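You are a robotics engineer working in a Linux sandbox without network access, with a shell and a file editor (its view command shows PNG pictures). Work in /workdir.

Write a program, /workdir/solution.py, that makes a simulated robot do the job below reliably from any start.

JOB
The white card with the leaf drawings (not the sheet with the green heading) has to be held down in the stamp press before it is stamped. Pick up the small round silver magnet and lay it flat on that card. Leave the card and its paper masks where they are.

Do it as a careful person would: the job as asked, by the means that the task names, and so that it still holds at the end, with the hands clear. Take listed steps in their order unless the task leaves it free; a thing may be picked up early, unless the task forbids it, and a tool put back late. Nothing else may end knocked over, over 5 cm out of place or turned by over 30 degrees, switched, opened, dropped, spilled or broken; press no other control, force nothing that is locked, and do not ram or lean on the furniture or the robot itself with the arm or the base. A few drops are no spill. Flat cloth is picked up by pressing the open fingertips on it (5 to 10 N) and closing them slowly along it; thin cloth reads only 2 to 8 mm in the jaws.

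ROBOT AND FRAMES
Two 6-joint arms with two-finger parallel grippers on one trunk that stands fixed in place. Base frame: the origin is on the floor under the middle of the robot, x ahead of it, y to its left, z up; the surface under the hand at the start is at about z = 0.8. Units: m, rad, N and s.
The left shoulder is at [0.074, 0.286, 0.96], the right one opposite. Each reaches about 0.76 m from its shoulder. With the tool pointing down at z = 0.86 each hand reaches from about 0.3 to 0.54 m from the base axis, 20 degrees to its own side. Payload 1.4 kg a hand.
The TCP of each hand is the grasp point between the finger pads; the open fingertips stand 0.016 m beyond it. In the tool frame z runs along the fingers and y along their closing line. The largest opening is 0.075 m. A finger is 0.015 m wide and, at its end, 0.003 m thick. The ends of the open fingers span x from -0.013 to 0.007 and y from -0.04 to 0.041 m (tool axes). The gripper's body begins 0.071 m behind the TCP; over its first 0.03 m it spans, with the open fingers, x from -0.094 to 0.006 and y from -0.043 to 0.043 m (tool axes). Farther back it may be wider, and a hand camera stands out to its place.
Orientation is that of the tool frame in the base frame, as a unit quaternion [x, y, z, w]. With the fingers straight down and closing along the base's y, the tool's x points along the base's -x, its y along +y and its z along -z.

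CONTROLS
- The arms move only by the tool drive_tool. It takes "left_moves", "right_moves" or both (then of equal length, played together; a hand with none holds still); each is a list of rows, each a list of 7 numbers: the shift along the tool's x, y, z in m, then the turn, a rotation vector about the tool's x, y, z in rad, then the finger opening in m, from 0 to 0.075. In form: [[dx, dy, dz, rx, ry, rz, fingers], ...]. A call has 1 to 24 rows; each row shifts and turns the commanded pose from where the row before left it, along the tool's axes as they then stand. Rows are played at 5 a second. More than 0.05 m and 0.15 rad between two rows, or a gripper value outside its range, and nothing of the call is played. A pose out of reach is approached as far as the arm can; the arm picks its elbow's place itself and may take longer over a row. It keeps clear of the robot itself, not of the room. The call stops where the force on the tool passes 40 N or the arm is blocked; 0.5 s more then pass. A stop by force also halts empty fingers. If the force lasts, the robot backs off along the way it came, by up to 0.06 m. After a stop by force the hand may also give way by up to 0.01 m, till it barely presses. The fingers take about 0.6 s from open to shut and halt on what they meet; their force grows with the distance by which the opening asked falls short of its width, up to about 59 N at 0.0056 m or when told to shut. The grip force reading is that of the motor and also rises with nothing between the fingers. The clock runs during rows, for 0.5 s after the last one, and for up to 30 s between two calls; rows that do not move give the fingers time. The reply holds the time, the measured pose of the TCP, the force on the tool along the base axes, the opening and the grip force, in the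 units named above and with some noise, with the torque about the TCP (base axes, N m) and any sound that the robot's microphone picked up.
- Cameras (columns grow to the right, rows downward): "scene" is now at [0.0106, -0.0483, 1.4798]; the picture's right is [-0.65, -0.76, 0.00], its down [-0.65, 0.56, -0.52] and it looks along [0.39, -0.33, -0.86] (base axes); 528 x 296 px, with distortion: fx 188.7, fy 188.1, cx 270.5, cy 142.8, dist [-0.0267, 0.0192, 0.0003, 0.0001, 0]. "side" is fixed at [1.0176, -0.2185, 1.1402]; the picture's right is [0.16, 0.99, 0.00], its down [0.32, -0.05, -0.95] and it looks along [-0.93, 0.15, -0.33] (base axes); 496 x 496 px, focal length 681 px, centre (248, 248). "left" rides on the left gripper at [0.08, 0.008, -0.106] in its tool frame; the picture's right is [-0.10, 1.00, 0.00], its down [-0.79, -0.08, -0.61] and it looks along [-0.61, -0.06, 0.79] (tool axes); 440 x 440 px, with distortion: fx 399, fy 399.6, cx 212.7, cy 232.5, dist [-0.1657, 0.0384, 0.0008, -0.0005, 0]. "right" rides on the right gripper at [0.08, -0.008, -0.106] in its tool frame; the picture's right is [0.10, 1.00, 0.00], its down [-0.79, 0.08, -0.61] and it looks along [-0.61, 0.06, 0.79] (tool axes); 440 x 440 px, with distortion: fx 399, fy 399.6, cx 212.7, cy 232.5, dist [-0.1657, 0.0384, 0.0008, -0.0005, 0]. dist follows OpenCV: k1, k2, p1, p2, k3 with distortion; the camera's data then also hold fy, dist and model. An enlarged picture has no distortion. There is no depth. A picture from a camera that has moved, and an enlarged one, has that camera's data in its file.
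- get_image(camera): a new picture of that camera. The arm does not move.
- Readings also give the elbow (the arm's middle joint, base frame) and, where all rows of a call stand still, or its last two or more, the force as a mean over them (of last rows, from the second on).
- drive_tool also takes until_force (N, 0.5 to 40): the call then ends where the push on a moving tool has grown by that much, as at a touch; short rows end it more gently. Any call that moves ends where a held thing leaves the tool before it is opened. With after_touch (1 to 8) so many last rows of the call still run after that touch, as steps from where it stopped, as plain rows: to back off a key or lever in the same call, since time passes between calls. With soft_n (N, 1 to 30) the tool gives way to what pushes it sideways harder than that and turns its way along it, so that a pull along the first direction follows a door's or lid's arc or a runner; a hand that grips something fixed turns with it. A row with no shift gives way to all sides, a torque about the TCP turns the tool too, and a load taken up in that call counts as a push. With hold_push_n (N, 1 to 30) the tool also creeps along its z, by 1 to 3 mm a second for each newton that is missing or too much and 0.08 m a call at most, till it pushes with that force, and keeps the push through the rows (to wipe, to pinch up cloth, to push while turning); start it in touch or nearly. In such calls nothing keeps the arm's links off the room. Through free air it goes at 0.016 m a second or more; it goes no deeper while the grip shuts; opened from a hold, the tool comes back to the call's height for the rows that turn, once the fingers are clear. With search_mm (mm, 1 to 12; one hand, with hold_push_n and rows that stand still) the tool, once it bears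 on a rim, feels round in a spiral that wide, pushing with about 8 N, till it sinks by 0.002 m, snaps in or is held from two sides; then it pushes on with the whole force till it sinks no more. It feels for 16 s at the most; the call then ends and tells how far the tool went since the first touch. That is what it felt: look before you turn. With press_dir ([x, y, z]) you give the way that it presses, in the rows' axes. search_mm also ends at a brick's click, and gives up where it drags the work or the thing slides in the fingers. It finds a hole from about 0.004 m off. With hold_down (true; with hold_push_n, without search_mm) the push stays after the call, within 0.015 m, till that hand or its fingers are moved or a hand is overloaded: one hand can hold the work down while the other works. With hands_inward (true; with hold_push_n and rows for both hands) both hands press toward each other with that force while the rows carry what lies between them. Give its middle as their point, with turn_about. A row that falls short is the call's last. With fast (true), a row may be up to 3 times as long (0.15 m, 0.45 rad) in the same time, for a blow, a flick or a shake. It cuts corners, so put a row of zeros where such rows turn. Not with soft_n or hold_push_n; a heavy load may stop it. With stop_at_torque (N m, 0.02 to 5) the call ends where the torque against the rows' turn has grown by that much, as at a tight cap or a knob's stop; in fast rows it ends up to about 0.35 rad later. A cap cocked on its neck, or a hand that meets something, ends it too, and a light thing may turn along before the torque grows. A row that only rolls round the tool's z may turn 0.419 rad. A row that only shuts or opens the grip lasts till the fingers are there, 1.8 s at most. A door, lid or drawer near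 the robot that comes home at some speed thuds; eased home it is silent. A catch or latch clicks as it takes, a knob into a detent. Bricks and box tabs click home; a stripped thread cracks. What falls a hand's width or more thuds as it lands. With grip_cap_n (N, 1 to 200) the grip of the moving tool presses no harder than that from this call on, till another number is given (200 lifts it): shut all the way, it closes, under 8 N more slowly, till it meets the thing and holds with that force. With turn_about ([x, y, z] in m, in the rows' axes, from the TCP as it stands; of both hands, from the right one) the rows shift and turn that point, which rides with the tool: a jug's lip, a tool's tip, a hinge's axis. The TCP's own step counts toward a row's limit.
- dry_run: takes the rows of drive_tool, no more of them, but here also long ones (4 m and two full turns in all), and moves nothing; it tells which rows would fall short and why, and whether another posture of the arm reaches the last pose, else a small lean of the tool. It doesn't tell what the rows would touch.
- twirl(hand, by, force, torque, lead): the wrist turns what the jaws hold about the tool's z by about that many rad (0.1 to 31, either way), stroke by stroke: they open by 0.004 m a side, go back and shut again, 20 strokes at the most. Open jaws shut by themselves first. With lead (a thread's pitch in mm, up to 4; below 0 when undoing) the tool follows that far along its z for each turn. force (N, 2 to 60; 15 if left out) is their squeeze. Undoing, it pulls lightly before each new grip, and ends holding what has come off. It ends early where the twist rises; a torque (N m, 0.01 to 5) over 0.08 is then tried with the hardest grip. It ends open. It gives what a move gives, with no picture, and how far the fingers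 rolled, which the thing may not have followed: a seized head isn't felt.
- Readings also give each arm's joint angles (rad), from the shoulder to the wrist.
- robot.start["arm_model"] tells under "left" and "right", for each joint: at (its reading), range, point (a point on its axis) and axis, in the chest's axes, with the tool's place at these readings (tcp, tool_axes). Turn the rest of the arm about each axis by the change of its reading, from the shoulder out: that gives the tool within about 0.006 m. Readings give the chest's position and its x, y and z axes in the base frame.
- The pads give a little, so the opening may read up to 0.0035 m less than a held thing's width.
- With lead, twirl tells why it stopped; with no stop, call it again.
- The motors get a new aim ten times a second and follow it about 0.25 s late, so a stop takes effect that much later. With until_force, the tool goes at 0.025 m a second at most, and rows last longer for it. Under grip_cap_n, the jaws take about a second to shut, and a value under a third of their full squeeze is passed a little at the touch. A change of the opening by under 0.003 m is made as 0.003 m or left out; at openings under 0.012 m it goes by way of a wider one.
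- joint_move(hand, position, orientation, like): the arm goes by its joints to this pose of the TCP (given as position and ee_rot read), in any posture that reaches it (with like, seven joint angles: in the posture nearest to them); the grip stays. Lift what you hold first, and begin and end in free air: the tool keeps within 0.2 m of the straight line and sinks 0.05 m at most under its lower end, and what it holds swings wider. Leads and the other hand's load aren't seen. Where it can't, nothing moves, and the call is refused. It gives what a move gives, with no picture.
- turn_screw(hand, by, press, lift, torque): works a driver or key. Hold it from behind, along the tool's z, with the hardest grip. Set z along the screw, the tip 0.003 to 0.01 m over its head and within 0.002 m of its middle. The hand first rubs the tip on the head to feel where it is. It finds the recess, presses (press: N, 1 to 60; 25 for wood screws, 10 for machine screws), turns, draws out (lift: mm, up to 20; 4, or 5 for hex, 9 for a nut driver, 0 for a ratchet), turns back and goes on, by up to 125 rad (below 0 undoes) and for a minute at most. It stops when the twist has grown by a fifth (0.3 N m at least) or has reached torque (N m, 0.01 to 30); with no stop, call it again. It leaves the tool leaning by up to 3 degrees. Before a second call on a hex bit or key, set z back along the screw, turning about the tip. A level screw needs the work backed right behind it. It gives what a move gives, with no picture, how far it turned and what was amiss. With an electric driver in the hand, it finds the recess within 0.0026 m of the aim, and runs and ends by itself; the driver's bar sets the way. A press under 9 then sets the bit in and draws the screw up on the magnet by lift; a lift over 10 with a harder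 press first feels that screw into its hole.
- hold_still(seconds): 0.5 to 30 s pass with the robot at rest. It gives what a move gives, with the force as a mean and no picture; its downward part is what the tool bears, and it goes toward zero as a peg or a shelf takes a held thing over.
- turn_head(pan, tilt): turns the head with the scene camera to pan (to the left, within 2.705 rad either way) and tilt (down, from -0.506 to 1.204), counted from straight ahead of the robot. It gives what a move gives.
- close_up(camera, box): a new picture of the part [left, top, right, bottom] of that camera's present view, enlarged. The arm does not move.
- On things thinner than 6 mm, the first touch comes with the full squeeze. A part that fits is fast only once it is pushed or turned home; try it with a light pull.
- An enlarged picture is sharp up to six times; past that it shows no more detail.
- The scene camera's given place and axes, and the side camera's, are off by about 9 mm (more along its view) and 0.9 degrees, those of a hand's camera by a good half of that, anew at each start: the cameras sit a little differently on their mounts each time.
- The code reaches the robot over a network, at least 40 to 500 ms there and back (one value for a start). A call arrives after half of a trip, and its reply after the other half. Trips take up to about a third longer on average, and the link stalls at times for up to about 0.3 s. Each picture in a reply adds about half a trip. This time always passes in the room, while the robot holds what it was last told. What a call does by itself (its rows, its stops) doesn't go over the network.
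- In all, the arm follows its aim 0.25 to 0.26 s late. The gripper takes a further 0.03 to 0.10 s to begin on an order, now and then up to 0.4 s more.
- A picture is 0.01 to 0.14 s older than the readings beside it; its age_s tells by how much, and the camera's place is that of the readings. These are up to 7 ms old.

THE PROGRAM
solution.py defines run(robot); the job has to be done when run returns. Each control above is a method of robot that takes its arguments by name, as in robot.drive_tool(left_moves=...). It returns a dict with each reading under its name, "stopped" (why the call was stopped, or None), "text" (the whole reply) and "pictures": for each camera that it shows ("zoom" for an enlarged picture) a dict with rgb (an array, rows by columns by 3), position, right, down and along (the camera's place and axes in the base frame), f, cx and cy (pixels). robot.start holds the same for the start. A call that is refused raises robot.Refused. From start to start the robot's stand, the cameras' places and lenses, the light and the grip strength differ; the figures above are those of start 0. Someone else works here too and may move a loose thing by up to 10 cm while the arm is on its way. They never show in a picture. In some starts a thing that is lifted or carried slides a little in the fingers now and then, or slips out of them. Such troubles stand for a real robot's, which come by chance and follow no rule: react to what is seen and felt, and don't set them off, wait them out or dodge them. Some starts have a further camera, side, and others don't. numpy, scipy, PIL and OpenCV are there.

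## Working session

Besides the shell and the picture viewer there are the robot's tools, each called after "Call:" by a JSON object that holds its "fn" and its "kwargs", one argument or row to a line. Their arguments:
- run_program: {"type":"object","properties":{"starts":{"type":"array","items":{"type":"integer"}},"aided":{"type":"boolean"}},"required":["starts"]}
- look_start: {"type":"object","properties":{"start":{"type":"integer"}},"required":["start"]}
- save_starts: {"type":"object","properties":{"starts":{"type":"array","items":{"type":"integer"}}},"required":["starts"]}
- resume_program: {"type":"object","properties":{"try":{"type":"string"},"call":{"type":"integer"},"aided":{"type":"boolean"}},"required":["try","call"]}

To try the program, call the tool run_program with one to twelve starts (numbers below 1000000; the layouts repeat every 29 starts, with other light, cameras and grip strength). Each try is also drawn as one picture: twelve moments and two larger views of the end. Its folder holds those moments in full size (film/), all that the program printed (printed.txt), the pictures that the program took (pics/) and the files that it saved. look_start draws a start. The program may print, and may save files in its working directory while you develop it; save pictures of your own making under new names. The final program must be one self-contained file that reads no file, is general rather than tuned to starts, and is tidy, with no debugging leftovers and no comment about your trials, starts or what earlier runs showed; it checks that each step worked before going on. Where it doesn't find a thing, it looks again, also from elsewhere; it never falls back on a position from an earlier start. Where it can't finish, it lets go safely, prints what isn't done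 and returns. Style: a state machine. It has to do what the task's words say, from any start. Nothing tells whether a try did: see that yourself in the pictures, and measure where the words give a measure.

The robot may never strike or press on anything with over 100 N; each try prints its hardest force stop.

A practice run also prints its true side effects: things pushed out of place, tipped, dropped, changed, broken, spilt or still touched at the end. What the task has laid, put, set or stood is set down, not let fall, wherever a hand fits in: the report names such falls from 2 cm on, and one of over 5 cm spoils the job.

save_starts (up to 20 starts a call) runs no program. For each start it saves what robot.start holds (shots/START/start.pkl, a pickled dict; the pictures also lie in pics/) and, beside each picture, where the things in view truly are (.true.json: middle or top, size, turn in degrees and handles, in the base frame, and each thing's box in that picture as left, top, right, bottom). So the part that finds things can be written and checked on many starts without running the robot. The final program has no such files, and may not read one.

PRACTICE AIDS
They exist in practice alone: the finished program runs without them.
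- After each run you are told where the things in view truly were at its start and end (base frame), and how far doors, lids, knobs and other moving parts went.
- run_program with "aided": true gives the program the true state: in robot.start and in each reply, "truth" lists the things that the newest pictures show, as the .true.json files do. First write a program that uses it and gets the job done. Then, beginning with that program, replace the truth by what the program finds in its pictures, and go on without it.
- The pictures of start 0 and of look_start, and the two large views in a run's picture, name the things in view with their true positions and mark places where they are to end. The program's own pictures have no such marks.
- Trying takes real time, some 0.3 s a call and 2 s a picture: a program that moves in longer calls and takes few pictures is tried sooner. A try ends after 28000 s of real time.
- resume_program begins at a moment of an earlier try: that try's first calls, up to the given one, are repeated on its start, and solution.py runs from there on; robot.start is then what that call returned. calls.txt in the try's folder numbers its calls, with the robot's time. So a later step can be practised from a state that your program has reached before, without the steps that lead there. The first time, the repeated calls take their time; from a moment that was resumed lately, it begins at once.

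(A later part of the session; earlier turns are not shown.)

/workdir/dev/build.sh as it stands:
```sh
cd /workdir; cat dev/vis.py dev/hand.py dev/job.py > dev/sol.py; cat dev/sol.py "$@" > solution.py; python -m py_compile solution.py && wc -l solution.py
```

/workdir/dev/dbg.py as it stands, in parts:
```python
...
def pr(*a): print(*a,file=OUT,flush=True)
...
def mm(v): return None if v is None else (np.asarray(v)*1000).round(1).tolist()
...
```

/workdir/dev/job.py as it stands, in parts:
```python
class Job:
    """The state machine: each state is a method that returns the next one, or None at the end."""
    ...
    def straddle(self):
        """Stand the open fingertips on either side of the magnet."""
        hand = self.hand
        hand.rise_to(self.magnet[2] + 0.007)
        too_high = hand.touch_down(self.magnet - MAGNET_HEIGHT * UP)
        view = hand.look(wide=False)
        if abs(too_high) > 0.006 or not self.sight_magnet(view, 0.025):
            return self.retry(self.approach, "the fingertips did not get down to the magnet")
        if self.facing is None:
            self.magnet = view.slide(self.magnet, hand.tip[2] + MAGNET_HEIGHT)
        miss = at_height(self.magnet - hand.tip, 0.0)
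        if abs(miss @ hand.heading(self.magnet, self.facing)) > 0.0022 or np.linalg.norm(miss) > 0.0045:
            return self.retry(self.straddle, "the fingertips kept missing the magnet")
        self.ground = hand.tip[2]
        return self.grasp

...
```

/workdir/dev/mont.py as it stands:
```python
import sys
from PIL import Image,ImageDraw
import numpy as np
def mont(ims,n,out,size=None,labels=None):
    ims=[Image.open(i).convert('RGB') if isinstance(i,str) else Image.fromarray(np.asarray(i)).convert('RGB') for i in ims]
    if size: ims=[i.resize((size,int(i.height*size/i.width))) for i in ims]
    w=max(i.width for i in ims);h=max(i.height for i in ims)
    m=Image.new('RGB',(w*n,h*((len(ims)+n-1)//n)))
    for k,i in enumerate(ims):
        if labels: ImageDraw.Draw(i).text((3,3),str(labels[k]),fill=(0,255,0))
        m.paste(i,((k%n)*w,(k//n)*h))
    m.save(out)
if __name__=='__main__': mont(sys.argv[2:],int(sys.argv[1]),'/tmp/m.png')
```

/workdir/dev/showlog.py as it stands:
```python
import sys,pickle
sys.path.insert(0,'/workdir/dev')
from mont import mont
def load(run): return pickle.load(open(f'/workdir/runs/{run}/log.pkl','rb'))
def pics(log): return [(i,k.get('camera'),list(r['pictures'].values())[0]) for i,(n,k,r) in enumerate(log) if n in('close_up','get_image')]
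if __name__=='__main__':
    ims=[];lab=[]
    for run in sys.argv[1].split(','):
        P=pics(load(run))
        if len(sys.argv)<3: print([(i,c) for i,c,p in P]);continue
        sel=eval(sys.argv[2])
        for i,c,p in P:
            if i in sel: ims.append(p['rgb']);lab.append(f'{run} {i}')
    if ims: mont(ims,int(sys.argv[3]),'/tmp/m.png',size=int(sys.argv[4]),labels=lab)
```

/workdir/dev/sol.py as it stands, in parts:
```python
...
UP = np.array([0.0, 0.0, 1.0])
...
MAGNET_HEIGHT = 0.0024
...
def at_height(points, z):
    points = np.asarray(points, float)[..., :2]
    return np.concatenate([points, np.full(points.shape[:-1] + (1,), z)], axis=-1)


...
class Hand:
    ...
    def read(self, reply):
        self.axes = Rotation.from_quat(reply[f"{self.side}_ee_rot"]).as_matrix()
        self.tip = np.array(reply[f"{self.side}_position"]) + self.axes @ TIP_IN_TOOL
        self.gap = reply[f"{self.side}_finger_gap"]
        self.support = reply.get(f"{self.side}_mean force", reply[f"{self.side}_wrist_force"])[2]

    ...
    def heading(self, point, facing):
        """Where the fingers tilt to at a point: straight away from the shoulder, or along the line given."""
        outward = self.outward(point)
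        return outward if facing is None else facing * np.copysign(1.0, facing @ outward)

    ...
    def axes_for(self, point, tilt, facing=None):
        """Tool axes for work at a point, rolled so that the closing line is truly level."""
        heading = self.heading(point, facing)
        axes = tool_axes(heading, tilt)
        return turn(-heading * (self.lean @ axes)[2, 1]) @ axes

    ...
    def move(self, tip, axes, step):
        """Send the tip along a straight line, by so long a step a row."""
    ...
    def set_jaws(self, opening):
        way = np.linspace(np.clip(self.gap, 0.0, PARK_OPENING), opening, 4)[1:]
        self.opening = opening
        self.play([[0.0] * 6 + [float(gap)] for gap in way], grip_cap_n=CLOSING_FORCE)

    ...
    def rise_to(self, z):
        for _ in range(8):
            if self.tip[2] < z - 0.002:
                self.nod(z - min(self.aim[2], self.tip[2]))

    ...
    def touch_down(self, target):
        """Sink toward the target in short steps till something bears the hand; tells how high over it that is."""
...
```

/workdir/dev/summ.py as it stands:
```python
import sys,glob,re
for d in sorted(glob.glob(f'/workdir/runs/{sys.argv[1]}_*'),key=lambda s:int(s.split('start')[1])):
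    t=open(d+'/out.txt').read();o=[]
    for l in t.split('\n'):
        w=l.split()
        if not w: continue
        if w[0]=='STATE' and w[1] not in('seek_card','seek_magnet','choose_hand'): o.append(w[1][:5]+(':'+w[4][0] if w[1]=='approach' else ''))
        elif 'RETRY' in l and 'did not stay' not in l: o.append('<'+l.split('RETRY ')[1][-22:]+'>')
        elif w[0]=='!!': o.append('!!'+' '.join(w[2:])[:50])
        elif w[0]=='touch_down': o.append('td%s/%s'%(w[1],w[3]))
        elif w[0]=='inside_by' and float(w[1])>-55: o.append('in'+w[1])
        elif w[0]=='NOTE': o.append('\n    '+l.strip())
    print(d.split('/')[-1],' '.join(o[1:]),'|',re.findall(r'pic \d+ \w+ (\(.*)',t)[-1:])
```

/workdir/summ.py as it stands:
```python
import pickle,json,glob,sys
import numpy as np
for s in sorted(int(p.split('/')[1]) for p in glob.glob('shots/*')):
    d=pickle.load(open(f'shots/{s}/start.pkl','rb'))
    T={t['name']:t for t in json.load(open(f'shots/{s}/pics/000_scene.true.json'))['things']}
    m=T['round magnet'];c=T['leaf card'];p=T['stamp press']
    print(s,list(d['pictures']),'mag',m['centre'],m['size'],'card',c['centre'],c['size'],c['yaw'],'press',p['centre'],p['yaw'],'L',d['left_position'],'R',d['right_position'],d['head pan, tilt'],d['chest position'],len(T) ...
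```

Call:
{"fn": "run_program", "kwargs": {
  "starts": [22,29,31,24],
  "aided": true
}}

```text
start 22: the program ran to its end; ended at 505 s after 321 calls; force stops 0; side effects: none; picture: runs/014_start22/film.png
truly, at the start (base frame, m): round magnet middle [0.55, 0.05, 0.803], turned -90.0 degrees; leaf card middle [0.43, -0.065, 0.809], turned -90.0 degrees; big acorn mask middle [0.376, -0.041, 0.808], turned -90.0 degrees; round acorn mask middle [0.409, -0.071, 0.808], turned -90.0 degrees; slim acorn mask middle [0.399, -0.052, 0.808], turned -90.0 degrees; beech leaf mask middle [0.429, -0.094, 0.809], turned -90.0 degrees; stamp press middle [0.43, -0.072, 0.808], turned -90.0 degrees; clear press lid middle [0.43, -0.232, 0.811], turned to 180.6 degrees (shut 0.0, open 180.0); birch leaf mask middle [0.443, -0.055, 0.809], turned -90.0 degrees; maple leaf mask middle [0.474, -0.086, 0.809], turned -90.0 degrees; bent tweezers middle [0.577, -0.267, 0.81], turned 7.0 degrees; tweezers leg middle [0.573, -0.261, 0.807], turned to -0.0 degrees (shut 0.0, open 4.0); scrap dish middle [0.525, -0.415, 0.815], turned -90.0 degrees; small acorn mask middle [0.662, -0.083, 0.802], turned -115.0 degrees; rust card base middle [0.565, 0.325, 0.8], turned -93.0 degrees
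truly, at the end (base frame, m): round magnet middle [0.545, 0.065, 0.803], turned -89.0 degrees; leaf card middle [0.43, -0.065, 0.809], turned -90.0 degrees; birch leaf mask middle [0.443, -0.055, 0.809], turned -90.0 degrees; maple leaf mask middle [0.474, -0.086, 0.809], turned -90.0 degrees; stamp press middle [0.43, -0.072, 0.808], turned -90.0 degrees; slim acorn mask middle [0.399, -0.052, 0.808], turned -90.0 degrees; round acorn mask middle [0.409, -0.071, 0.808], turned -90.0 degrees; beech leaf mask middle [0.429, -0.094, 0.809], turned -90.0 degrees; big acorn mask middle [0.376, -0.041, 0.808], turned -90.0 degrees; small acorn mask middle [0.662, -0.083, 0.802], turned -115.0 degrees; black craft mat middle [0.714, -0.063, 0.801], turned -90.0 degrees; rust card base middle [0.565, 0.325, 0.8], turned -93.0 degrees; orange ink pad lid middle [0.788, -0.005, 0.815], turned -99.0 degrees; orange ink pad middle [0.788, -0.005, 0.809], turned -99.0 degrees; scrap dish middle [0.525, -0.415, 0.815], turned -90.0 degrees; clear press lid middle [0.43, -0.232, 0.811], turned to 180.6 degrees (shut 0.0, open 180.0)
truly, parts that move: clear press lid turns from 0 (shut) to 180 (open) degrees: 180.6 at the start, 180.6 to 180.6 on the way, 180.6 at the end; tweezers leg turns from 0 (shut) to 4 (open) degrees: -0 at the start, -0 to -0 on the way, -0 at the end

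start 29: the program ran to its end; ended at 433 s after 305 calls; force stops 0; side effects: none; picture: runs/014_start29/film.png
truly, at the start (base frame, m): round magnet middle [0.55, -0.05, 0.803], turned -90.0 degrees; leaf card middle [0.43, -0.165, 0.809], turned -90.0 degrees; big acorn mask middle [0.376, -0.141, 0.808], turned -90.0 degrees; round acorn mask middle [0.409, -0.171, 0.808], turned -90.0 degrees; slim acorn mask middle [0.399, -0.152, 0.808], turned -90.0 degrees; beech leaf mask middle [0.429, -0.194, 0.809], turned -90.0 degrees; stamp press middle [0.43, -0.172, 0.808], turned -90.0 degrees; birch leaf mask middle [0.443, -0.155, 0.809], turned -90.0 degrees; clear press lid middle [0.43, -0.332, 0.811], turned to 180.6 degrees (shut 0.0, open 180.0); maple leaf mask middle [0.474, -0.186, 0.809], turned -90.0 degrees; rust card base middle [0.565, 0.225, 0.8], turned -93.0 degrees; scrap dish middle [0.525, -0.515, 0.815], turned -90.0 degrees; woodgrain stamp middle [0.62, -0.418, 0.804], turned -87.0 degrees; bone folder middle [0.576, 0.312, 0.803], turned -2.0 degrees; black craft mat middle [0.713, -0.163, 0.801], turned -90.0 degrees
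truly, at the end (base frame, m): round magnet middle [0.556, -0.068, 0.803], turned -91.0 degrees; leaf card middle [0.43, -0.165, 0.809], turned -90.0 degrees; birch leaf mask middle [0.443, -0.155, 0.809], turned -90.0 degrees; maple leaf mask middle [0.474, -0.186, 0.809], turned -90.0 degrees; stamp press middle [0.43, -0.172, 0.808], turned -90.0 degrees; slim acorn mask middle [0.399, -0.152, 0.808], turned -90.0 degrees; beech leaf mask middle [0.429, -0.194, 0.809], turned -90.0 degrees; round acorn mask middle [0.409, -0.171, 0.808], turned -90.0 degrees; big acorn mask middle [0.376, -0.141, 0.808], turned -90.0 degrees; black craft mat middle [0.714, -0.163, 0.801], turned -90.0 degrees; orange ink pad lid middle [0.788, -0.105, 0.815], turned -99.0 degrees; orange ink pad middle [0.788, -0.105, 0.809], turned -99.0 degrees; clear press lid middle [0.43, -0.332, 0.811], turned to 180.6 degrees (shut 0.0, open 180.0); white card offcut middle [0.525, 0.525, 0.8], turned -111.0 degrees; big acorn stamp middle [0.811, 0.039, 0.804], turned -85.0 degrees; rust card base middle [0.565, 0.225, 0.8], turned -93.0 degrees
truly, parts that move: clear press lid turns from 0 (shut) to 180 (open) degrees: 180.6 at the start, 180.6 to 180.6 on the way, 180.6 at the end; embossing folder flap turns from 0 (shut) to 108 (open) degrees: -0 at the start, -0 to -0 on the way, -0 at the end; tweezers leg turns from 0 (shut) to 4 (open) degrees: -0 at the start, -0 to -0 on the way, -0 at the end

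start 31: the program ran to its end; ended at 475 s after 314 calls; force stops 0; side effects: none; picture: runs/014_start31/film.png
truly, at the start (base frame, m): round magnet middle [0.55, 0.05, 0.803], turned -90.0 degrees; leaf card middle [0.43, -0.065, 0.809], turned -90.0 degrees; big acorn mask middle [0.376, -0.041, 0.808], turned -90.0 degrees; round acorn mask middle [0.409, -0.071, 0.808], turned -90.0 degrees; slim acorn mask middle [0.399, -0.052, 0.808], turned -90.0 degrees; beech leaf mask middle [0.429, -0.094, 0.809], turned -90.0 degrees; clear press lid middle [0.43, -0.232, 0.811], turned to 180.6 degrees (shut 0.0, open 180.0); stamp press middle [0.43, -0.072, 0.808], turned -90.0 degrees; birch leaf mask middle [0.443, -0.055, 0.809], turned -90.0 degrees; maple leaf mask middle [0.474, -0.086, 0.809], turned -90.0 degrees; rust card base middle [0.565, 0.325, 0.8], turned -93.0 degrees; scrap dish middle [0.525, -0.415, 0.815], turned -90.0 degrees; bone folder middle [0.576, 0.412, 0.803], turned -2.0 degrees
truly, at the end (base frame, m): round magnet middle [0.548, 0.049, 0.803], turned -71.0 degrees; leaf card middle [0.43, -0.065, 0.809], turned -90.0 degrees; birch leaf mask middle [0.443, -0.055, 0.809], turned -90.0 degrees; maple leaf mask middle [0.474, -0.086, 0.809], turned -90.0 degrees; stamp press middle [0.43, -0.072, 0.808], turned -90.0 degrees; slim acorn mask middle [0.399, -0.052, 0.808], turned -90.0 degrees; round acorn mask middle [0.409, -0.071, 0.808], turned -90.0 degrees; beech leaf mask middle [0.429, -0.094, 0.809], turned -90.0 degrees; big acorn mask middle [0.376, -0.041, 0.808], turned -90.0 degrees; black craft mat middle [0.714, -0.063, 0.801], turned -90.0 degrees; orange ink pad lid middle [0.788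, -0.005, 0.815], turned -99.0 degrees; orange ink pad middle [0.788, -0.005, 0.809], turned -99.0 degrees; scrap dish middle [0.525, -0.415, 0.815], turned -90.0 degrees; clear press lid middle [0.43, -0.232, 0.811], turned to 180.6 degrees (shut 0.0, open 180.0); rust card base middle [0.565, 0.325, 0.8], turned -93.0 degrees; brown ink pad lid middle [0.785, -0.105, 0.815], turned -84.0 degrees
truly, parts that move: clear press lid turns from 0 (shut) to 180 (open) degrees: 180.6 at the start, 180.6 to 180.6 on the way, 180.6 at the end; tweezers leg turns from 0 (shut) to 4 (open) degrees: -0 at the start, -0 to -0 on the way, -0 at the end

start 24: the program ran to its end; ended at 533 s after 313 calls; force stops 0; side effects: none; picture: runs/014_start24/film.png
truly, at the start (base frame, m): round magnet middle [0.55, 0.05, 0.803], turned -90.0 degrees; leaf card middle [0.43, -0.065, 0.809], turned -90.0 degrees; big acorn mask middle [0.376, -0.041, 0.808], turned -90.0 degrees; slim acorn mask middle [0.399, -0.052, 0.808], turned -90.0 degrees; round acorn mask middle [0.409, -0.071, 0.808], turned -90.0 degrees; beech leaf mask middle [0.429, -0.094, 0.809], turned -90.0 degrees; stamp press middle [0.43, -0.072, 0.808], turned -90.0 degrees; birch leaf mask middle [0.443, -0.055, 0.809], turned -90.0 degrees; maple leaf mask middle [0.474, -0.086, 0.809], turned -90.0 degrees; clear press lid middle [0.43, -0.232, 0.811], turned to 180.6 degrees (shut 0.0, open 180.0); rust card base middle [0.565, 0.325, 0.8], turned -93.0 degrees; bone folder middle [0.576, 0.412, 0.803], turned -2.0 degrees
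truly, at the end (base frame, m): round magnet middle [0.544, 0.054, 0.803], turned -92.0 degrees; leaf card middle [0.43, -0.065, 0.809], turned -90.0 degrees; birch leaf mask middle [0.443, -0.055, 0.809], turned -90.0 degrees; maple leaf mask middle [0.474, -0.086, 0.809], turned -90.0 degrees; stamp press middle [0.43, -0.072, 0.808], turned -90.0 degrees; slim acorn mask middle [0.399, -0.052, 0.808], turned -90.0 degrees; round acorn mask middle [0.409, -0.071, 0.808], turned -90.0 degrees; beech leaf mask middle [0.429, -0.094, 0.809], turned -90.0 degrees; big acorn mask middle [0.376, -0.041, 0.808], turned -90.0 degrees; black craft mat middle [0.714, -0.063, 0.801], turned -90.0 degrees; orange ink pad lid middle [0.788, -0.005, 0.815], turned -99.0 degrees; orange ink pad middle [0.788, -0.005, 0.809], turned -99.0 degrees; scrap dish middle [0.525, -0.415, 0.815], turned -90.0 degrees; clear press lid middle [0.43, -0.232, 0.811], turned to 180.6 degrees (shut 0.0, open 180.0); rust card base middle [0.565, 0.325, 0.8], turned -93.0 degrees; brown ink pad lid middle [0.785, -0.105, 0.815], turned -84.0 degrees
truly, parts that move: clear press lid turns from 0 (shut) to 180 (open) degrees: 180.6 at the start, 180.6 to 180.6 on the way, 180.6 at the end; tweezers leg turns from 0 (shut) to 4 (open) degrees: -0 at the start, -0 to -0 on the way, -0 at the end
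```

```bash
cd /workdir; grep RES runs/014_*/out.txt | sed 's/runs.014_start//;s/.out.txt:RES//' | sort -k3 -g
```

```text
22 miss -3.1 shift 0.2 gap 17.8 17.3 lifted 17.3 inhand -6.2 4.4 tilt 4 down 17.3
31 miss -3.0 shift 1.5 gap 17.6 17.2 lifted 17.2 inhand -4.6 2.3 tilt 1 down 17.2
24 miss -2.9 shift 0.5 gap 17.9 17.5 lifted 17.5 inhand -2.7 2.0 tilt 1 down 17.5
22 miss -2.1 shift 0.0 gap 17.8 17.3 lifted 17.3 inhand -2.9 2.7 tilt 1 down 17.3
31 miss -2.1 shift 1.1 gap 17.6 17.4 lifted 17.4 inhand 3.7 -2.1 tilt 1 down 17.4
29 miss -0.8 shift 3.0 gap 17.6 17.3 lifted 17.3 inhand 7.4 -2.3 tilt 1 down 17.3
29 miss -0.4 shift 0.7 gap 17.7 17.3 lifted 17.3 inhand -3.1 4.0 tilt 1 down 17.3
24 miss -0.2 shift 3.6 gap 17.9 17.5 lifted 17.5 inhand -1.0 2.1 tilt 1 down 17.5
22 miss -0.1 shift 2.1 gap 17.8 17.3 lifted 17.3 inhand 11.1 -5.3 tilt 1 down 17.3
24 miss 0.7 shift 1.7 gap 17.9 17.5 lifted 17.5 inhand 0.3 2.3 tilt 1 down 17.5
22 miss 1.3 shift 1.7 gap 17.8 17.3 lifted 17.3 inhand 1.2 2.0 tilt 2 down 17.3
24 miss 1.3 shift 2.5 gap 17.9 17.5 lifted 17.5 inhand 0.4 2.4 tilt 2 down 17.5
29 miss 1.9 shift 1.7 gap 17.6 17.2 lifted 17.2 inhand 3.9 1.3 tilt 1 down 17.2
31 miss 1.9 shift 1.0 gap 17.6 17.4 lifted 17.4 inhand 1.4 2.1 tilt 1 down 17.4
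29 miss 2.6 shift 0.3 gap 17.6 17.0 lifted 17.0 inhand 5.8 0.8 tilt 1 down 17.0
31 miss 2.8 shift 3.7 gap 17.6 17.2 lifted 17.2 inhand 1.7 2.1 tilt 1 down 17.2
22 miss 3.0 shift 0.7 gap 17.5 17.3 lifted 17.3 inhand 3.5 1.8 tilt 1 down 17.3
31 miss 3.0 shift 2.2 gap 17.6 17.2 lifted 17.2 inhand 2.7 1.9 tilt 1 down 17.2
24 miss 3.1 shift 0.2 gap 17.5 17.1 lifted 17.1 inhand 5.3 1.3 tilt 1 down 17.1
24 miss 3.3 shift 0.5 gap 17.5 17.1 lifted 17.1 inhand 5.1 1.7 tilt 2 down 17.1
29 miss 3.3 shift 2.0 gap 0.0 0.0 lifted 0.0
22 miss 3.4 shift 1.0 gap 17.8 17.3 lifted 17.3 inhand 4.8 1.2 tilt 1 down 17.3
29 miss 3.7 shift 1.3 gap 17.6 17.2 lifted 17.2 inhand 5.8 1.0 tilt 1 down 17.2
24 miss 4.3 shift 0.5 gap 0.0 0.0 lifted 0.0
31 miss 4.7 shift 1.3 gap 0.0 0.0 lifted 0.0
24 miss 5.0 shift 0.5 gap 0.0 0.0 lifted 0.0
22 miss 5.6 shift 0.5 gap 0.0 0.0 lifted 0.0
22 miss 6.1 shift -1.0 gap 0.0 0.0 lifted 0.0
31 miss 6.3 shift 0.5 gap 0.0 0.0 lifted 0.0
29 miss 7.0 shift 0.5 gap 0.0 0.0 lifted 0.0
29 miss 7.0 shift 1.1 gap 0.0 0.0 lifted 0.0
29 miss 7.0 shift 1.1 gap 0.0 0.0 lifted 0.0
22 miss 7.1 shift -0.3 gap 0.0 0.0 lifted 0.0
31 miss 7.4 shift 0.7 gap 0.0 0.0 lifted 0.0
24 miss 8.2 shift 0.3 gap 0.0 0.0 lifted 0.0
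31 miss 8.9 shift 0.3 gap 0.0 0.0 lifted 0.0
```

```bash
cd /workdir && python - <<'EOF'
s=open('dev/job.py').read()
s=s.replace('''        hand.rise_to(self.magnet[2] + 0.007)
        too_high = hand.touch_down(self.magnet - MAGNET_HEIGHT * UP)
''','''        heading = hand.heading(self.magnet, self.facing)
        hand.rise_to(self.magnet[2] + 0.010)
        too_high = hand.touch_down(self.magnet + 0.001 * heading - MAGNET_HEIGHT * UP)
''')
s=s.replace("if abs(miss @ hand.heading(self.magnet, self.facing)) > 0.0022 or np.linalg.norm(miss) > 0.0045:","if not -0.003 < miss @ heading < 0.0022 or np.linalg.norm(miss) > 0.0045:")
open('dev/job.py','w').write(s)
EOF
cat > dev/exp9.py <<'EOF'
CALL_LIMIT=700
PLANS={0:[(40,54),(35,68),(50,78),(30,60),(45,88),(60,57)],1:[(45,58),(40,69),(30,86),(50,77),(30,50),(80,62)],2:[(55,105),(78,50),(64,48),(70,80),(0,-52),(99,60)]}
_carry=Job.carry;_left=None
def carry(job):
    global _left
    robot,hand=job.robot,job.hand
    def T(n):
        for e in robot.log[::-1]:
            t=[t for t in e[2]['truth'] if t['name']==n]
            if t: return np.array(t[0]['centre']),t[0]['tilt']
    if _left is None: _left=list(PLANS[{-.065:0,-.165:1,-.015:2}[round(T('leaf card')[0][1],3)]])
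    if not _left: return _carry(job)
    off=_left.pop(0);want=T('leaf card')[0]+at_height(off,0)/1000
    for k in range(2):
        p=hand.aim+at_height(want-T('round magnet')[0],0)
        hand.move(p,hand.axes_for(p,job.tilt),.01)
    hand.set_jaws(.04);m,tl=T('round magnet')
    pr('NOTE dropped',off,mm(m-T('leaf card')[0]),tl,'card',mm(T('leaf card')[0])[:2])
    job.troubles.clear()
    for h in job.hands: h.setbacks=0
    return job.clear_view
Job.carry=carry
EOF
bash dev/build.sh dev/dbg.py dev/exp9.py
```

```text
766 solution.py
```

Call:
{"fn": "run_program", "kwargs": {
  "starts": [22,29,30],
  "aided": true
}}

```text
start 22: the program ran to its end; ended at 259 s after 199 calls; force stops 0; side effects: round magnet was let fall 4 cm into its place; picture: runs/015_start22/film.png
truly, at the start (base frame, m): round magnet middle [0.55, 0.05, 0.803], turned -90.0 degrees; leaf card middle [0.43, -0.065, 0.809], turned -90.0 degrees; big acorn mask middle [0.376, -0.041, 0.808], turned -90.0 degrees; round acorn mask middle [0.409, -0.071, 0.808], turned -90.0 degrees; slim acorn mask middle [0.399, -0.052, 0.808], turned -90.0 degrees; beech leaf mask middle [0.429, -0.094, 0.809], turned -90.0 degrees; stamp press middle [0.43, -0.072, 0.808], turned -90.0 degrees; clear press lid middle [0.43, -0.232, 0.811], turned to 180.6 degrees (shut 0.0, open 180.0); birch leaf mask middle [0.443, -0.055, 0.809], turned -90.0 degrees; maple leaf mask middle [0.474, -0.086, 0.809], turned -90.0 degrees; bent tweezers middle [0.577, -0.267, 0.81], turned 7.0 degrees; tweezers leg middle [0.573, -0.261, 0.807], turned to -0.0 degrees (shut 0.0, open 4.0); scrap dish middle [0.525, -0.415, 0.815], turned -90.0 degrees; small acorn mask middle [0.662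, -0.083, 0.802], turned -115.0 degrees; rust card base middle [0.565, 0.325, 0.8], turned -93.0 degrees
truly, at the end (base frame, m): round magnet middle [0.459, 0.042, 0.801], turned 106.0 degrees; leaf card middle [0.431, -0.066, 0.809], turned -91.0 degrees; clear press lid middle [0.428, -0.233, 0.811], turned to 180.6 degrees (shut 0.0, open 180.0); scrap dish middle [0.525, -0.415, 0.815], turned -90.0 degrees; bent tweezers middle [0.577, -0.267, 0.81], turned 7.0 degrees; tweezers leg middle [0.573, -0.261, 0.808], turned to -0.0 degrees (shut 0.0, open 4.0); beech leaf mask middle [0.43, -0.095, 0.809], turned -91.0 degrees; rust card base middle [0.565, 0.325, 0.8], turned -93.0 degrees; bone folder middle [0.576, 0.412, 0.803], turned -2.0 degrees; round acorn mask middle [0.41, -0.071, 0.808], turned -91.0 degrees; scoring board middle [0.58, 0.505, 0.805], turned -90.0 degrees; woodgrain stamp middle [0.62, -0.318, 0.804], turned -87.0 degrees; white card offcut middle [0.525, 0.625, 0.8], turned -111.0 degrees; stamp press middle [0.432, -0.074, 0.808], turned -91.0 degrees; maple leaf mask middle [0.475, -0.087, 0.809], turned -91.0 degrees; slim acorn mask middle [0.401, -0.052, 0.808], turned -91.0 degrees
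truly, parts that move: clear press lid turns from 0 (shut) to 180 (open) degrees: 180.6 at the start, 180.6 to 180.7 on the way, 180.6 at the end; tweezers leg turns from 0 (shut) to 4 (open) degrees: -0 at the start, -0 to -0 on the way, -0 at the end; embossing folder flap turns from 0 (shut) to 108 (open) degrees: -0 at the start, -0 to -0 on the way, -0 at the end
Not done: the magnet was not seen to lie on the leaf card; the magnet was not found.

start 29: the program ran to its end; ended at 52 s after 39 calls; force stops 0; side effects: none; picture: runs/015_start29/film.png
truly, at the start (base frame, m): round magnet middle [0.55, -0.05, 0.803], turned -90.0 degrees; leaf card middle [0.43, -0.165, 0.809], turned -90.0 degrees; big acorn mask middle [0.376, -0.141, 0.808], turned -90.0 degrees; round acorn mask middle [0.409, -0.171, 0.808], turned -90.0 degrees; slim acorn mask middle [0.399, -0.152, 0.808], turned -90.0 degrees; beech leaf mask middle [0.429, -0.194, 0.809], turned -90.0 degrees; stamp press middle [0.43, -0.172, 0.808], turned -90.0 degrees; birch leaf mask middle [0.443, -0.155, 0.809], turned -90.0 degrees; clear press lid middle [0.43, -0.332, 0.811], turned to 180.6 degrees (shut 0.0, open 180.0); maple leaf mask middle [0.474, -0.186, 0.809], turned -90.0 degrees; rust card base middle [0.565, 0.225, 0.8], turned -93.0 degrees; scrap dish middle [0.525, -0.515, 0.815], turned -90.0 degrees; woodgrain stamp middle [0.62, -0.418, 0.804], turned -87.0 degrees; bone folder middle [0.576, 0.312, 0.803], turned -2.0 degrees; black craft mat middle [0.713, -0.163, 0.801], turned -90.0 degrees
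truly, at the end (base frame, m): round magnet middle [0.475, -0.121, 0.81], turned 92.0 degrees; leaf card middle [0.43, -0.165, 0.809], turned -90.0 degrees; clear press lid middle [0.43, -0.332, 0.811], turned to 180.6 degrees (shut 0.0, open 180.0); scrap dish middle [0.525, -0.515, 0.815], turned -90.0 degrees; white card offcut middle [0.525, 0.525, 0.8], turned -111.0 degrees; beech leaf mask middle [0.429, -0.194, 0.809], turned -90.0 degrees; round acorn mask middle [0.409, -0.171, 0.808], turned -90.0 degrees; bent tweezers middle [0.577, -0.367, 0.81], turned 7.0 degrees; tweezers leg middle [0.573, -0.361, 0.807], turned to -0.0 degrees (shut 0.0, open 4.0); slim acorn mask middle [0.399, -0.152, 0.808], turned -90.0 degrees; stamp press middle [0.43, -0.172, 0.808], turned -90.0 degrees; big acorn mask middle [0.376, -0.141, 0.808], turned -90.0 degrees; scoring board middle [0.58, 0.405, 0.805], turned -90.0 degrees; maple leaf mask middle [0.474, -0.186, 0.809], turned -90.0 degrees; brown card offcut middle [0.55, 0.565, 0.8], turned -76.0 degrees; birch leaf mask middle [0.443, -0.155, 0.809], turned -90.0 degrees
truly, parts that move: clear press lid turns from 0 (shut) to 180 (open) degrees: 180.6 at the start, 180.6 to 180.6 on the way, 180.6 at the end; embossing folder flap turns from 0 (shut) to 108 (open) degrees: -0 at the start, -0 to -0 on the way, -0 at the end; tweezers leg turns from 0 (shut) to 4 (open) degrees: -0 at the start, -0 to -0 on the way, -0 at the end
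Done: the magnet lies flat on the leaf card.

start 30: the program ran to its end; ended at 673 s after 424 calls; force stops 0; side effects: round magnet was let fall 3 cm into its place; picture: runs/015_start30/film.png
truly, at the start (base frame, m): round magnet middle [0.55, 0.1, 0.803], turned -90.0 degrees; leaf card middle [0.43, -0.015, 0.809], turned -90.0 degrees; clear press lid middle [0.43, -0.182, 0.811], turned to 180.6 degrees (shut 0.0, open 180.0); round acorn mask middle [0.409, -0.021, 0.808], turned -90.0 degrees; beech leaf mask middle [0.429, -0.044, 0.809], turned -90.0 degrees; big acorn mask middle [0.376, 0.009, 0.808], turned -90.0 degrees; slim acorn mask middle [0.399, -0.002, 0.808], turned -90.0 degrees; stamp press middle [0.43, -0.022, 0.808], turned -90.0 degrees; birch leaf mask middle [0.443, -0.005, 0.809], turned -90.0 degrees; maple leaf mask middle [0.474, -0.036, 0.809], turned -90.0 degrees; bent tweezers middle [0.577, -0.217, 0.81], turned 7.0 degrees; tweezers leg middle [0.573, -0.211, 0.807], turned to -0.0 degrees (shut 0.0, open 4.0); scrap dish middle [0.525, -0.365, 0.815], turned -90.0 degrees; rust card base middle [0.565, 0.375, 0.8], turned -93.0 degrees; woodgrain stamp middle [0.62, -0.268, 0.804], turned -87.0 degrees
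truly, at the end (base frame, m): round magnet middle [0.494, 0.032, 0.811], turned -134.0 degrees; leaf card middle [0.431, -0.016, 0.809], turned -91.0 degrees; scrap dish middle [0.525, -0.365, 0.815], turned -90.0 degrees; clear press lid middle [0.429, -0.184, 0.811], turned to 180.6 degrees (shut 0.0, open 180.0); rust card base middle [0.565, 0.375, 0.8], turned -93.0 degrees; bone folder middle [0.576, 0.462, 0.803], turned -2.0 degrees; scoring board middle [0.58, 0.555, 0.805], turned -90.0 degrees; bent tweezers middle [0.576, -0.218, 0.81], turned 8.0 degrees; white card offcut middle [0.525, 0.675, 0.8], turned -111.0 degrees; tweezers leg middle [0.572, -0.211, 0.808], turned to -0.0 degrees (shut 0.0, open 4.0); woodgrain stamp middle [0.62, -0.268, 0.804], turned -87.0 degrees; brown card offcut middle [0.55, 0.715, 0.8], turned -76.0 degrees; beech leaf mask middle [0.43, -0.045, 0.809], turned -91.0 degrees; big acorn mask middle [0.377, 0.01, 0.808], turned -91.0 degrees; round acorn mask middle [0.409, -0.021, 0.808], turned -91.0 degrees; maple leaf mask middle [0.474, -0.037, 0.809], turned -91.0 degrees
truly, parts that move: clear press lid turns from 0 (shut) to 180 (open) degrees: 180.6 at the start, 180.6 to 180.6 on the way, 180.6 at the end; tweezers leg turns from 0 (shut) to 4 (open) degrees: -0 at the start, -0 to -0 on the way, -0 at the end
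Not done: the magnet was not seen to lie on the leaf card; the grip did not hold.
```

```bash
cd /workdir; python dev/summ.py 015
```

```text
015_start22 appro:l desce strad td-1.2/34.1 grasp 
    NOTE dropped (40, 54) [40.0, 51.0, 3.0] 8 card [430.0, -65.0] clear in3.3 appro:r desce strad td-2.8/34.1 grasp 
    NOTE dropped (35, 68) [33.0, 69.0, 4.0] 5 card [430.0, -65.0] clear in-15.3 appro:l desce strad td-1.9/34.3 grasp 
    NOTE dropped (50, 78) [28.0, 108.0, -8.0] 0 card [431.0, -66.0] clear <e magnet was not found> clear <e magnet was not found> clear <e magnet was not found> clear <e magnet was not found> clear <e magnet was not found> clear <e magnet was not found> clear <e magnet was not found> clear <e magnet was not found> clear <e magnet was not found> give_ | ['([0.459, 0.042, 0.801], 0)']
015_start29 appro:r desce strad td-1.7/34.0 grasp 
    NOTE dropped (45, 58) [45.0, 44.0, 1.0] 179 card [430.0, -165.0] clear in9.9 | ['([0.475, -0.121, 0.81], 179)']
015_start30 appro:l desce strad td-2.0/34.0 grasp 
    NOTE dropped (55, 105) [41.0, 104.0, -8.0] 180 card [430.0, -15.0] clear in-48.0 appro:l <id not find the magnet> clear appro:r desce strad td-0.6/34.0 <get down to the magnet> appro:r desce strad td-0.7/34.0 <get down to the magnet> appro:r desce strad td-0.6/34.0 <get down to the magnet> clear appro:l desce strad td-3.6/35.3 <ept missing the magnet> strad td0.4/35.3 grasp 
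    NOTE dropped (78, 50) [79.0, 49.0, 4.0] 179 card [430.0, -15.0] clear in-10.7 appro:l desce strad td-5.6/35.3 grasp <the grip did not hold> appro:l desce strad td-4.5/34.0 grasp 
    NOTE dropped (64, 48) [63.0, 47.0, 2.0] 179 card [430.0, -15.0] clear in6.8 appro:l desce strad td-3.2/35.0 grasp <the grip did not hold> appro:l desce strad td-1.5/34.0 grasp <the grip did not hold> appro:l desce strad td-2.2/34.0 grasp <the grip did not hold> clear in5.5 appro:r desce strad td0.3/34.0 grasp <the grip did not hold> appro:r desce strad td-0.1/33.8 grasp <the grip did not hold> appro:r desce strad td-0.3/33.8 grasp <the grip did not hold> clear in5.6 appro:l desce strad td-2.7/35.3 grasp <the grip did not hold> appro:l desce strad td-1.8/34.0 grasp <the grip did not hold> appro:l desce strad td-1.8/34.0 grasp <the grip did not hold> give_ | ['([0.494, 0.032, 0.811], 179)']
```

```bash
cd /workdir && python dev/mkset.py && python - <<'EOF'
import pickle
S=pickle.load(open('dev/set.pkl','rb'));seen={}
for k,o in enumerate(S):
    if o['run'][:3]=='015' and o['truth'] and o['truth'][0][0]!=.55: seen.setdefault((o['run'][-2:],tuple(o['truth'][0]),o['truth'][1]),[]).append('%d%s%s'%(k,o['cam'][0],o['state'][0] if o['cam']!='scene' else ''))
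for k,v in seen.items(): print(k,*v[:32])
EOF
```

```text
1122 591
('22', (0.47, -0.014, 0.812), 8) 955s 956s 957ra 958rd 959rs
('22', (0.463, 0.004, 0.813), 5) 960s 961s 962la 963ld 964ls
('22', (0.459, 0.042, 0.801), 0) 965s 966s 967s 968s 969s 970s 971s 972s 973s 974s 975s 976s 977s 978s 979s 980s 981s 982s 983s 984s 985s 986s 987s 988s 989s 990s 991s 992s 993s 994s 995s 996s
('29', (0.475, -0.121, 0.81), 179) 1046s 1047s
('30', (0.471, 0.089, 0.801), 180) 1055s 1056s 1057s 1058s
('30', (0.448, 0.166, 0.801), 180) 1059la 1060s 1061s 1062s 1063ra 1064rd 1065rs 1066ra 1067rd 1068rs 1069ra 1070rd 1071rs 1072s 1073s 1074s 1075la 1076ld 1077ls 1078ls
('30', (0.509, 0.034, 0.813), 179) 1079s 1080s 1081s 1082s 1083la 1084ld 1085ls
('30', (0.51, 0.035, 0.813), 179) 1086la 1087ld 1088ls
('30', (0.493, 0.032, 0.811), 179) 1089s 1090s 1091la 1092ld 1093ls
('30', (0.493, 0.034, 0.811), 179) 1094la 1095ld 1096ls 1097la 1098ld 1099ls
('30', (0.493, 0.033, 0.811), 179) 1100s 1101s 1102ra 1103rd 1104rs 1105ra 1106rd 1107rs 1108ra 1109rd 1110rs 1111s 1112s 1113la 1114ld 1115ls 1116la 1117ld
('30', (0.494, 0.033, 0.811), 179) 1118ls
('30', (0.494, 0.032, 0.811), 179) 1119la 1120ld 1121ls
```

```bash
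cd /workdir && cat > dev/sh.py <<'EOF'
import sys,pickle;sys.path.insert(0,'/workdir/dev')
from mont import mont
S=pickle.load(open('dev/set.pkl','rb'));ks=eval(sys.argv[1])
mont([S[k]['pic']['rgb'] for k in ks],int(sys.argv[2]),'/tmp/m.png',size=int(sys.argv[3]),labels=ks)
EOF
python dev/sh.py "[966,1059,1064,1065,1077,1085,1088,1090,1093,1104,959,964]" 4 370
```

```text
(no output)
```

View /tmp/m.png

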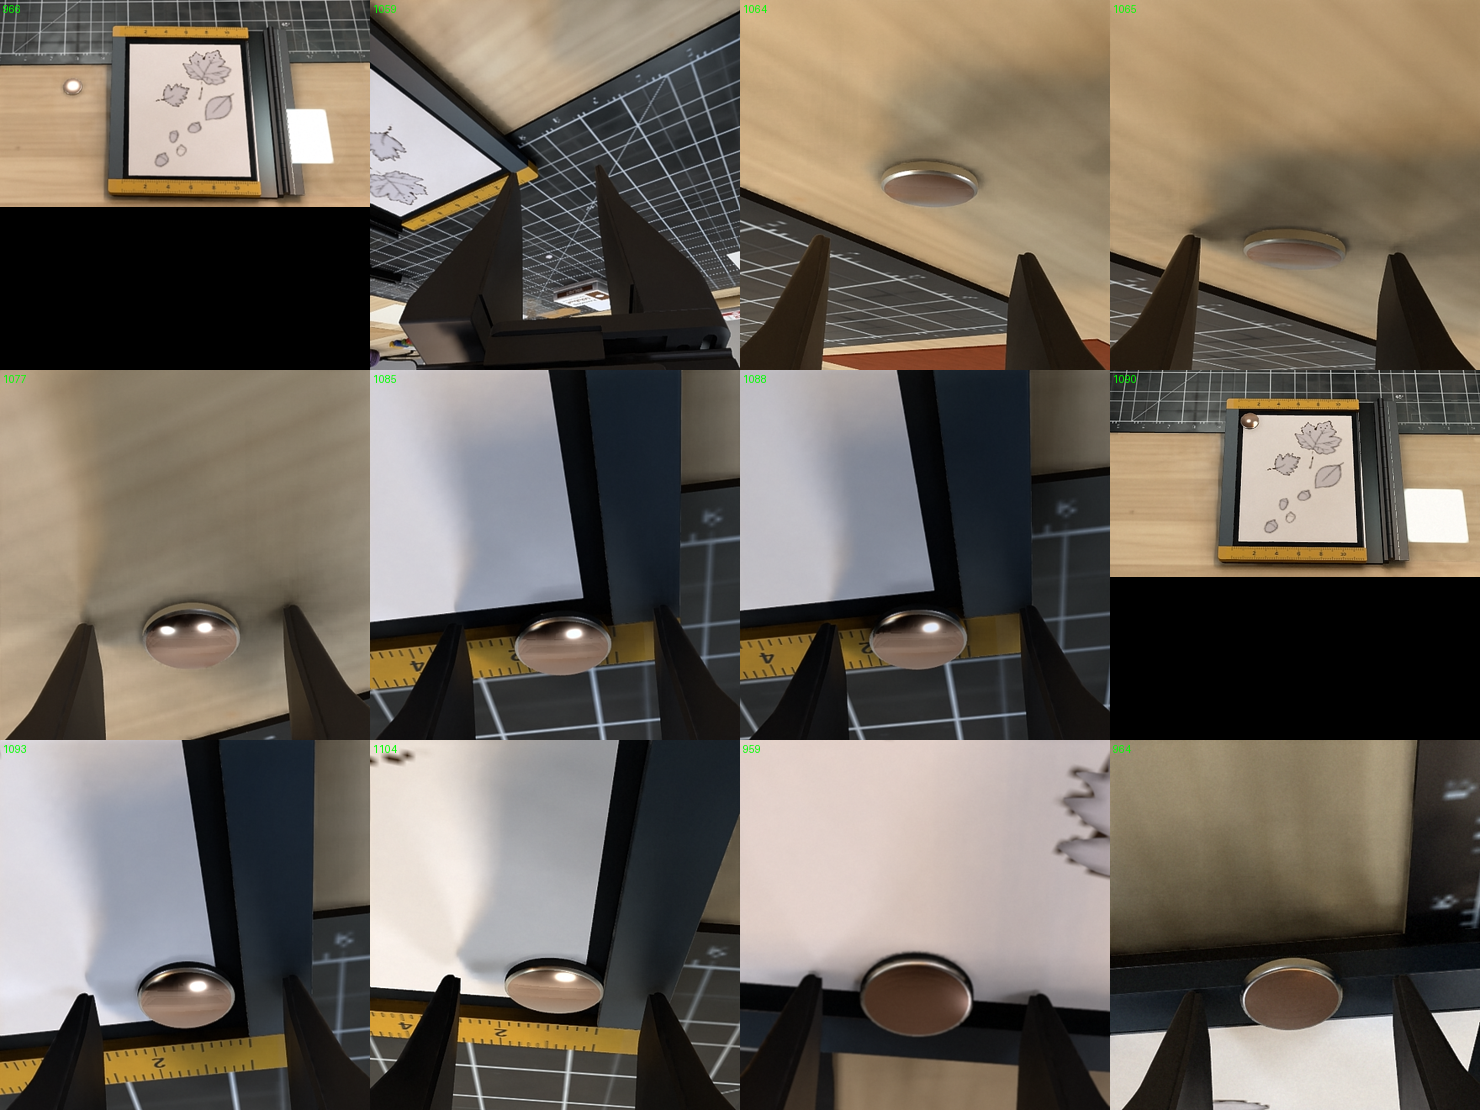

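```bash
cd /workdir && cat > dev/hts.py <<'EOF'
import sys,glob,re
for pat in sys.argv[1:]:
  for d in sorted(glob.glob(f'/workdir/runs/{pat}_*')):
    o=[];st=None
    for l in open(d+'/out.txt'):
        m=re.match(r'STATE (\w+) .*tip \[.*, (.*)\] aimz (\S+)',l)
        if m:
            st=m[1]
            if st=='grasp': g=float(m[2])
            if st in('carry','set_down','release'): o.append('%s %.0f/%.0f'%(st[:3],float(m[2])-g,float(m[3])-g))
        if st=='set_down' and ' pic ' in l: o.append(l.split(None,3)[3].strip())
    print(d[-11:],*o)
EOF
python dev/hts.py 007 008 013 | cut -c1-90
```

```text
007_start20 car 26/39 set 35/39 ([0.399, -0.016, 0.838], 3) rel 6/-8
007_start21 car 27/38 set 33/38 ([0.417, -0.015, 0.834], 1) rel 7/-5
007_start22 car 34/40 set 34/40 ([0.413, -0.023, 0.835], 1) rel 8/-3
007_start23 car 28/37 set 32/37 ([0.414, -0.038, 0.834], 1) rel 7/-6
008_start24 car 26/36 set 30/36 ([0.415, -0.037, 0.832], 1) rel 7/-6
008_start25 car 30/37 set 32/37 ([0.425, -0.026, 0.833], 1) rel 8/-5
008_start26 car 26/36 set 32/36 ([0.42, -0.016, 0.834], 1) car 27/38 set 32/38 ([0.396, -0
008_start27 car 28/37 set 31/37 ([0.401, -0.023, 0.834], 1) rel 6/-6
008_start28 car 27/36 set 31/36 ([0.422, -0.004, 0.832], 1) car 26/32 set 31/32 ([0.405, -
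008_start29 car 28/38 set 35/38 ([0.42, -0.129, 0.839], 0) rel 5/-2
008_start30 car 26/37 set 32/37 ([0.438, 0.022, 0.833], 1) car 27/34 car 27/38 set 32/38 (
008_start31 car 30/42 set 36/42 ([0.409, -0.026, 0.837], 1) rel 8/-3
008_start32 car 26/38 set 34/38 ([0.419, -0.128, 0.838], 1) rel 4/-5
008_start33 car 28/37 set 33/37 ([0.396, 0.022, 0.834], 2) rel 8/-3
008_start34 car 33/41 car 27/34 set 36/34 ([0.43, -0.014, 0.833], 178) rel 11/-0
008_start35 car 29/40 set 35/40 ([0.415, -0.144, 0.839], 0) car 26/32
013_start21 car 28/38 set 33/38 ([0.42, -0.017, 0.835], 1) rel 7/-8
013_start24 car 27/36 car 30/37 set 37/37 ([0.415, -0.04, 0.839], 1) rel 7/-6
013_start25 car 26/38 set 32/38 ([0.427, -0.028, 0.833], 1) rel 8/-6
013_start26 car 28/40 set 35/40 ([0.419, -0.017, 0.838], 1) rel 7/-3
013_start28 car 26/35 set 29/35 ([0.425, -0.004, 0.831], 2) rel 7/-9
013_start30 car 26/38 set 33/38 ([0.438, 0.022, 0.835], 0) rel 7/-3
013_start34 car 29/38 set 33/38 ([0.43, -0.014, 0.834], 0) rel 8/-3
013_start35 car 30/39 set 33/39 ([0.414, -0.144, 0.837], 1) rel 5/-3
```

```bash
cd /workdir && python - <<'EOF'
import sys,glob,re
import numpy as np
np.set_printoptions(precision=0,suppress=True)
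for pat in ('007','008','013'):
  for d in sorted(glob.glob(f'/workdir/runs/{pat}_*')):
    st=None;best=0
    for l in open(d+'/out.txt'):
        m=re.match(r'STATE (\w+) .*tip (\[.*\]) aimz (\S+)',l)
        if m:
            st=m[1]
            if st=='seek_card': best=0
            if st=='grasp': g=np.array(eval(m[2]))
        if st=='seek_magnet' and 'find_discs' in l:
            r=eval(l.split('find_discs')[1])
            if r and r[0][2]>best: best=r[0][2];h=np.array(r[0][0])
        if st=='seek_magnet' and 'likeness' in l: h=np.array(eval(l.split(' at ')[1]))
        if 'find_card' in l: c=np.array(eval(l.split('find_card')[1]))
        if st=='seek_card' and 'find_spot' in l: s=np.array(eval(l.split('find_spot')[1]))
        if st=='set_down' and ' pic ' in l:
            t=np.array(eval(l.split(None,3)[3])[0])*1000;cy=min((-165,-65,-15),key=lambda y:abs(y-c[1]))
            e=(t-(s-c+[430,cy,0]))[:2];print(d[-11:],'spot',(s-c)[:2],'err',e,'offset',(g-h)[:2],'corrected',e+(g-h)[:2]);break
EOF
```

```text
007_start20 spot [-16.  33.] err [-15.  16.] offset [ 20. -16.] corrected [ 5. -0.]
007_start21 spot [-16.  32.] err [ 3. 18.] offset [ -2. -14.] corrected [1. 4.]
007_start22 spot [-16.  32.] err [-1. 10.] offset [ 5. -5.] corrected [4. 5.]
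007_start23 spot [-15.  32.] err [-1. -5.] offset [4. 5.] corrected [3. 0.]
008_start24 spot [-15.  32.] err [ 0. -4.] offset [ 0. 10.] corrected [0. 6.]
008_start25 spot [-14.  32.] err [9. 7.] offset [-12.   0.] corrected [-3.  7.]
008_start26 spot [-15.  32.] err [ 5. 17.] offset [-1. -9.] corrected [4. 8.]
008_start27 spot [-15.  32.] err [-14.  10.] offset [15.  1.] corrected [ 1. 11.]
008_start28 spot [-15.  32.] err [ 7. 29.] offset [ -8. -20.] corrected [-1.  9.]
008_start29 spot [-16.  33.] err [6. 3.] offset [-8.  0.] corrected [-2.  3.]
008_start30 spot [-15.  32.] err [23.  5.] offset [-22.   0.] corrected [1. 6.]
008_start31 spot [-15.  31.] err [-6.  8.] offset [ 8. -6.] corrected [2. 2.]
008_start32 spot [-16.  32.] err [5. 5.] offset [-3. -1.] corrected [2. 4.]
008_start33 spot [-16.  32.] err [-18.   5.] offset [18. -0.] corrected [0. 5.]
008_start34 spot [-16.  32.] err [16. 19.] offset [-10. -14.] corrected [6. 4.]
008_start35 spot [-16.  33.] err [  1. -12.] offset [-6. 17.] corrected [-5.  5.]
013_start21 spot [-15.  32.] err [ 5. 16.] offset [ -6. -14.] corrected [-0.  2.]
013_start24 spot [-14.  32.] err [-1. -7.] offset [-2. 10.] corrected [-3.  3.]
013_start25 spot [-14.  32.] err [11.  5.] offset [-13.   0.] corrected [-2.  5.]
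013_start26 spot [-14.  32.] err [ 3. 16.] offset [ -1. -10.] corrected [2. 6.]
013_start28 spot [-14.  32.] err [ 9. 29.] offset [-11. -21.] corrected [-2.  8.]
013_start30 spot [-14.  33.] err [22.  4.] offset [-25.  -0.] corrected [-3.  4.]
013_start34 spot [-15.  32.] err [15. 19.] offset [-17. -16.] corrected [-2.  3.]
013_start35 spot [-14.  33.] err [ -2. -12.] offset [-7. 18.] corrected [-9.  6.]
```

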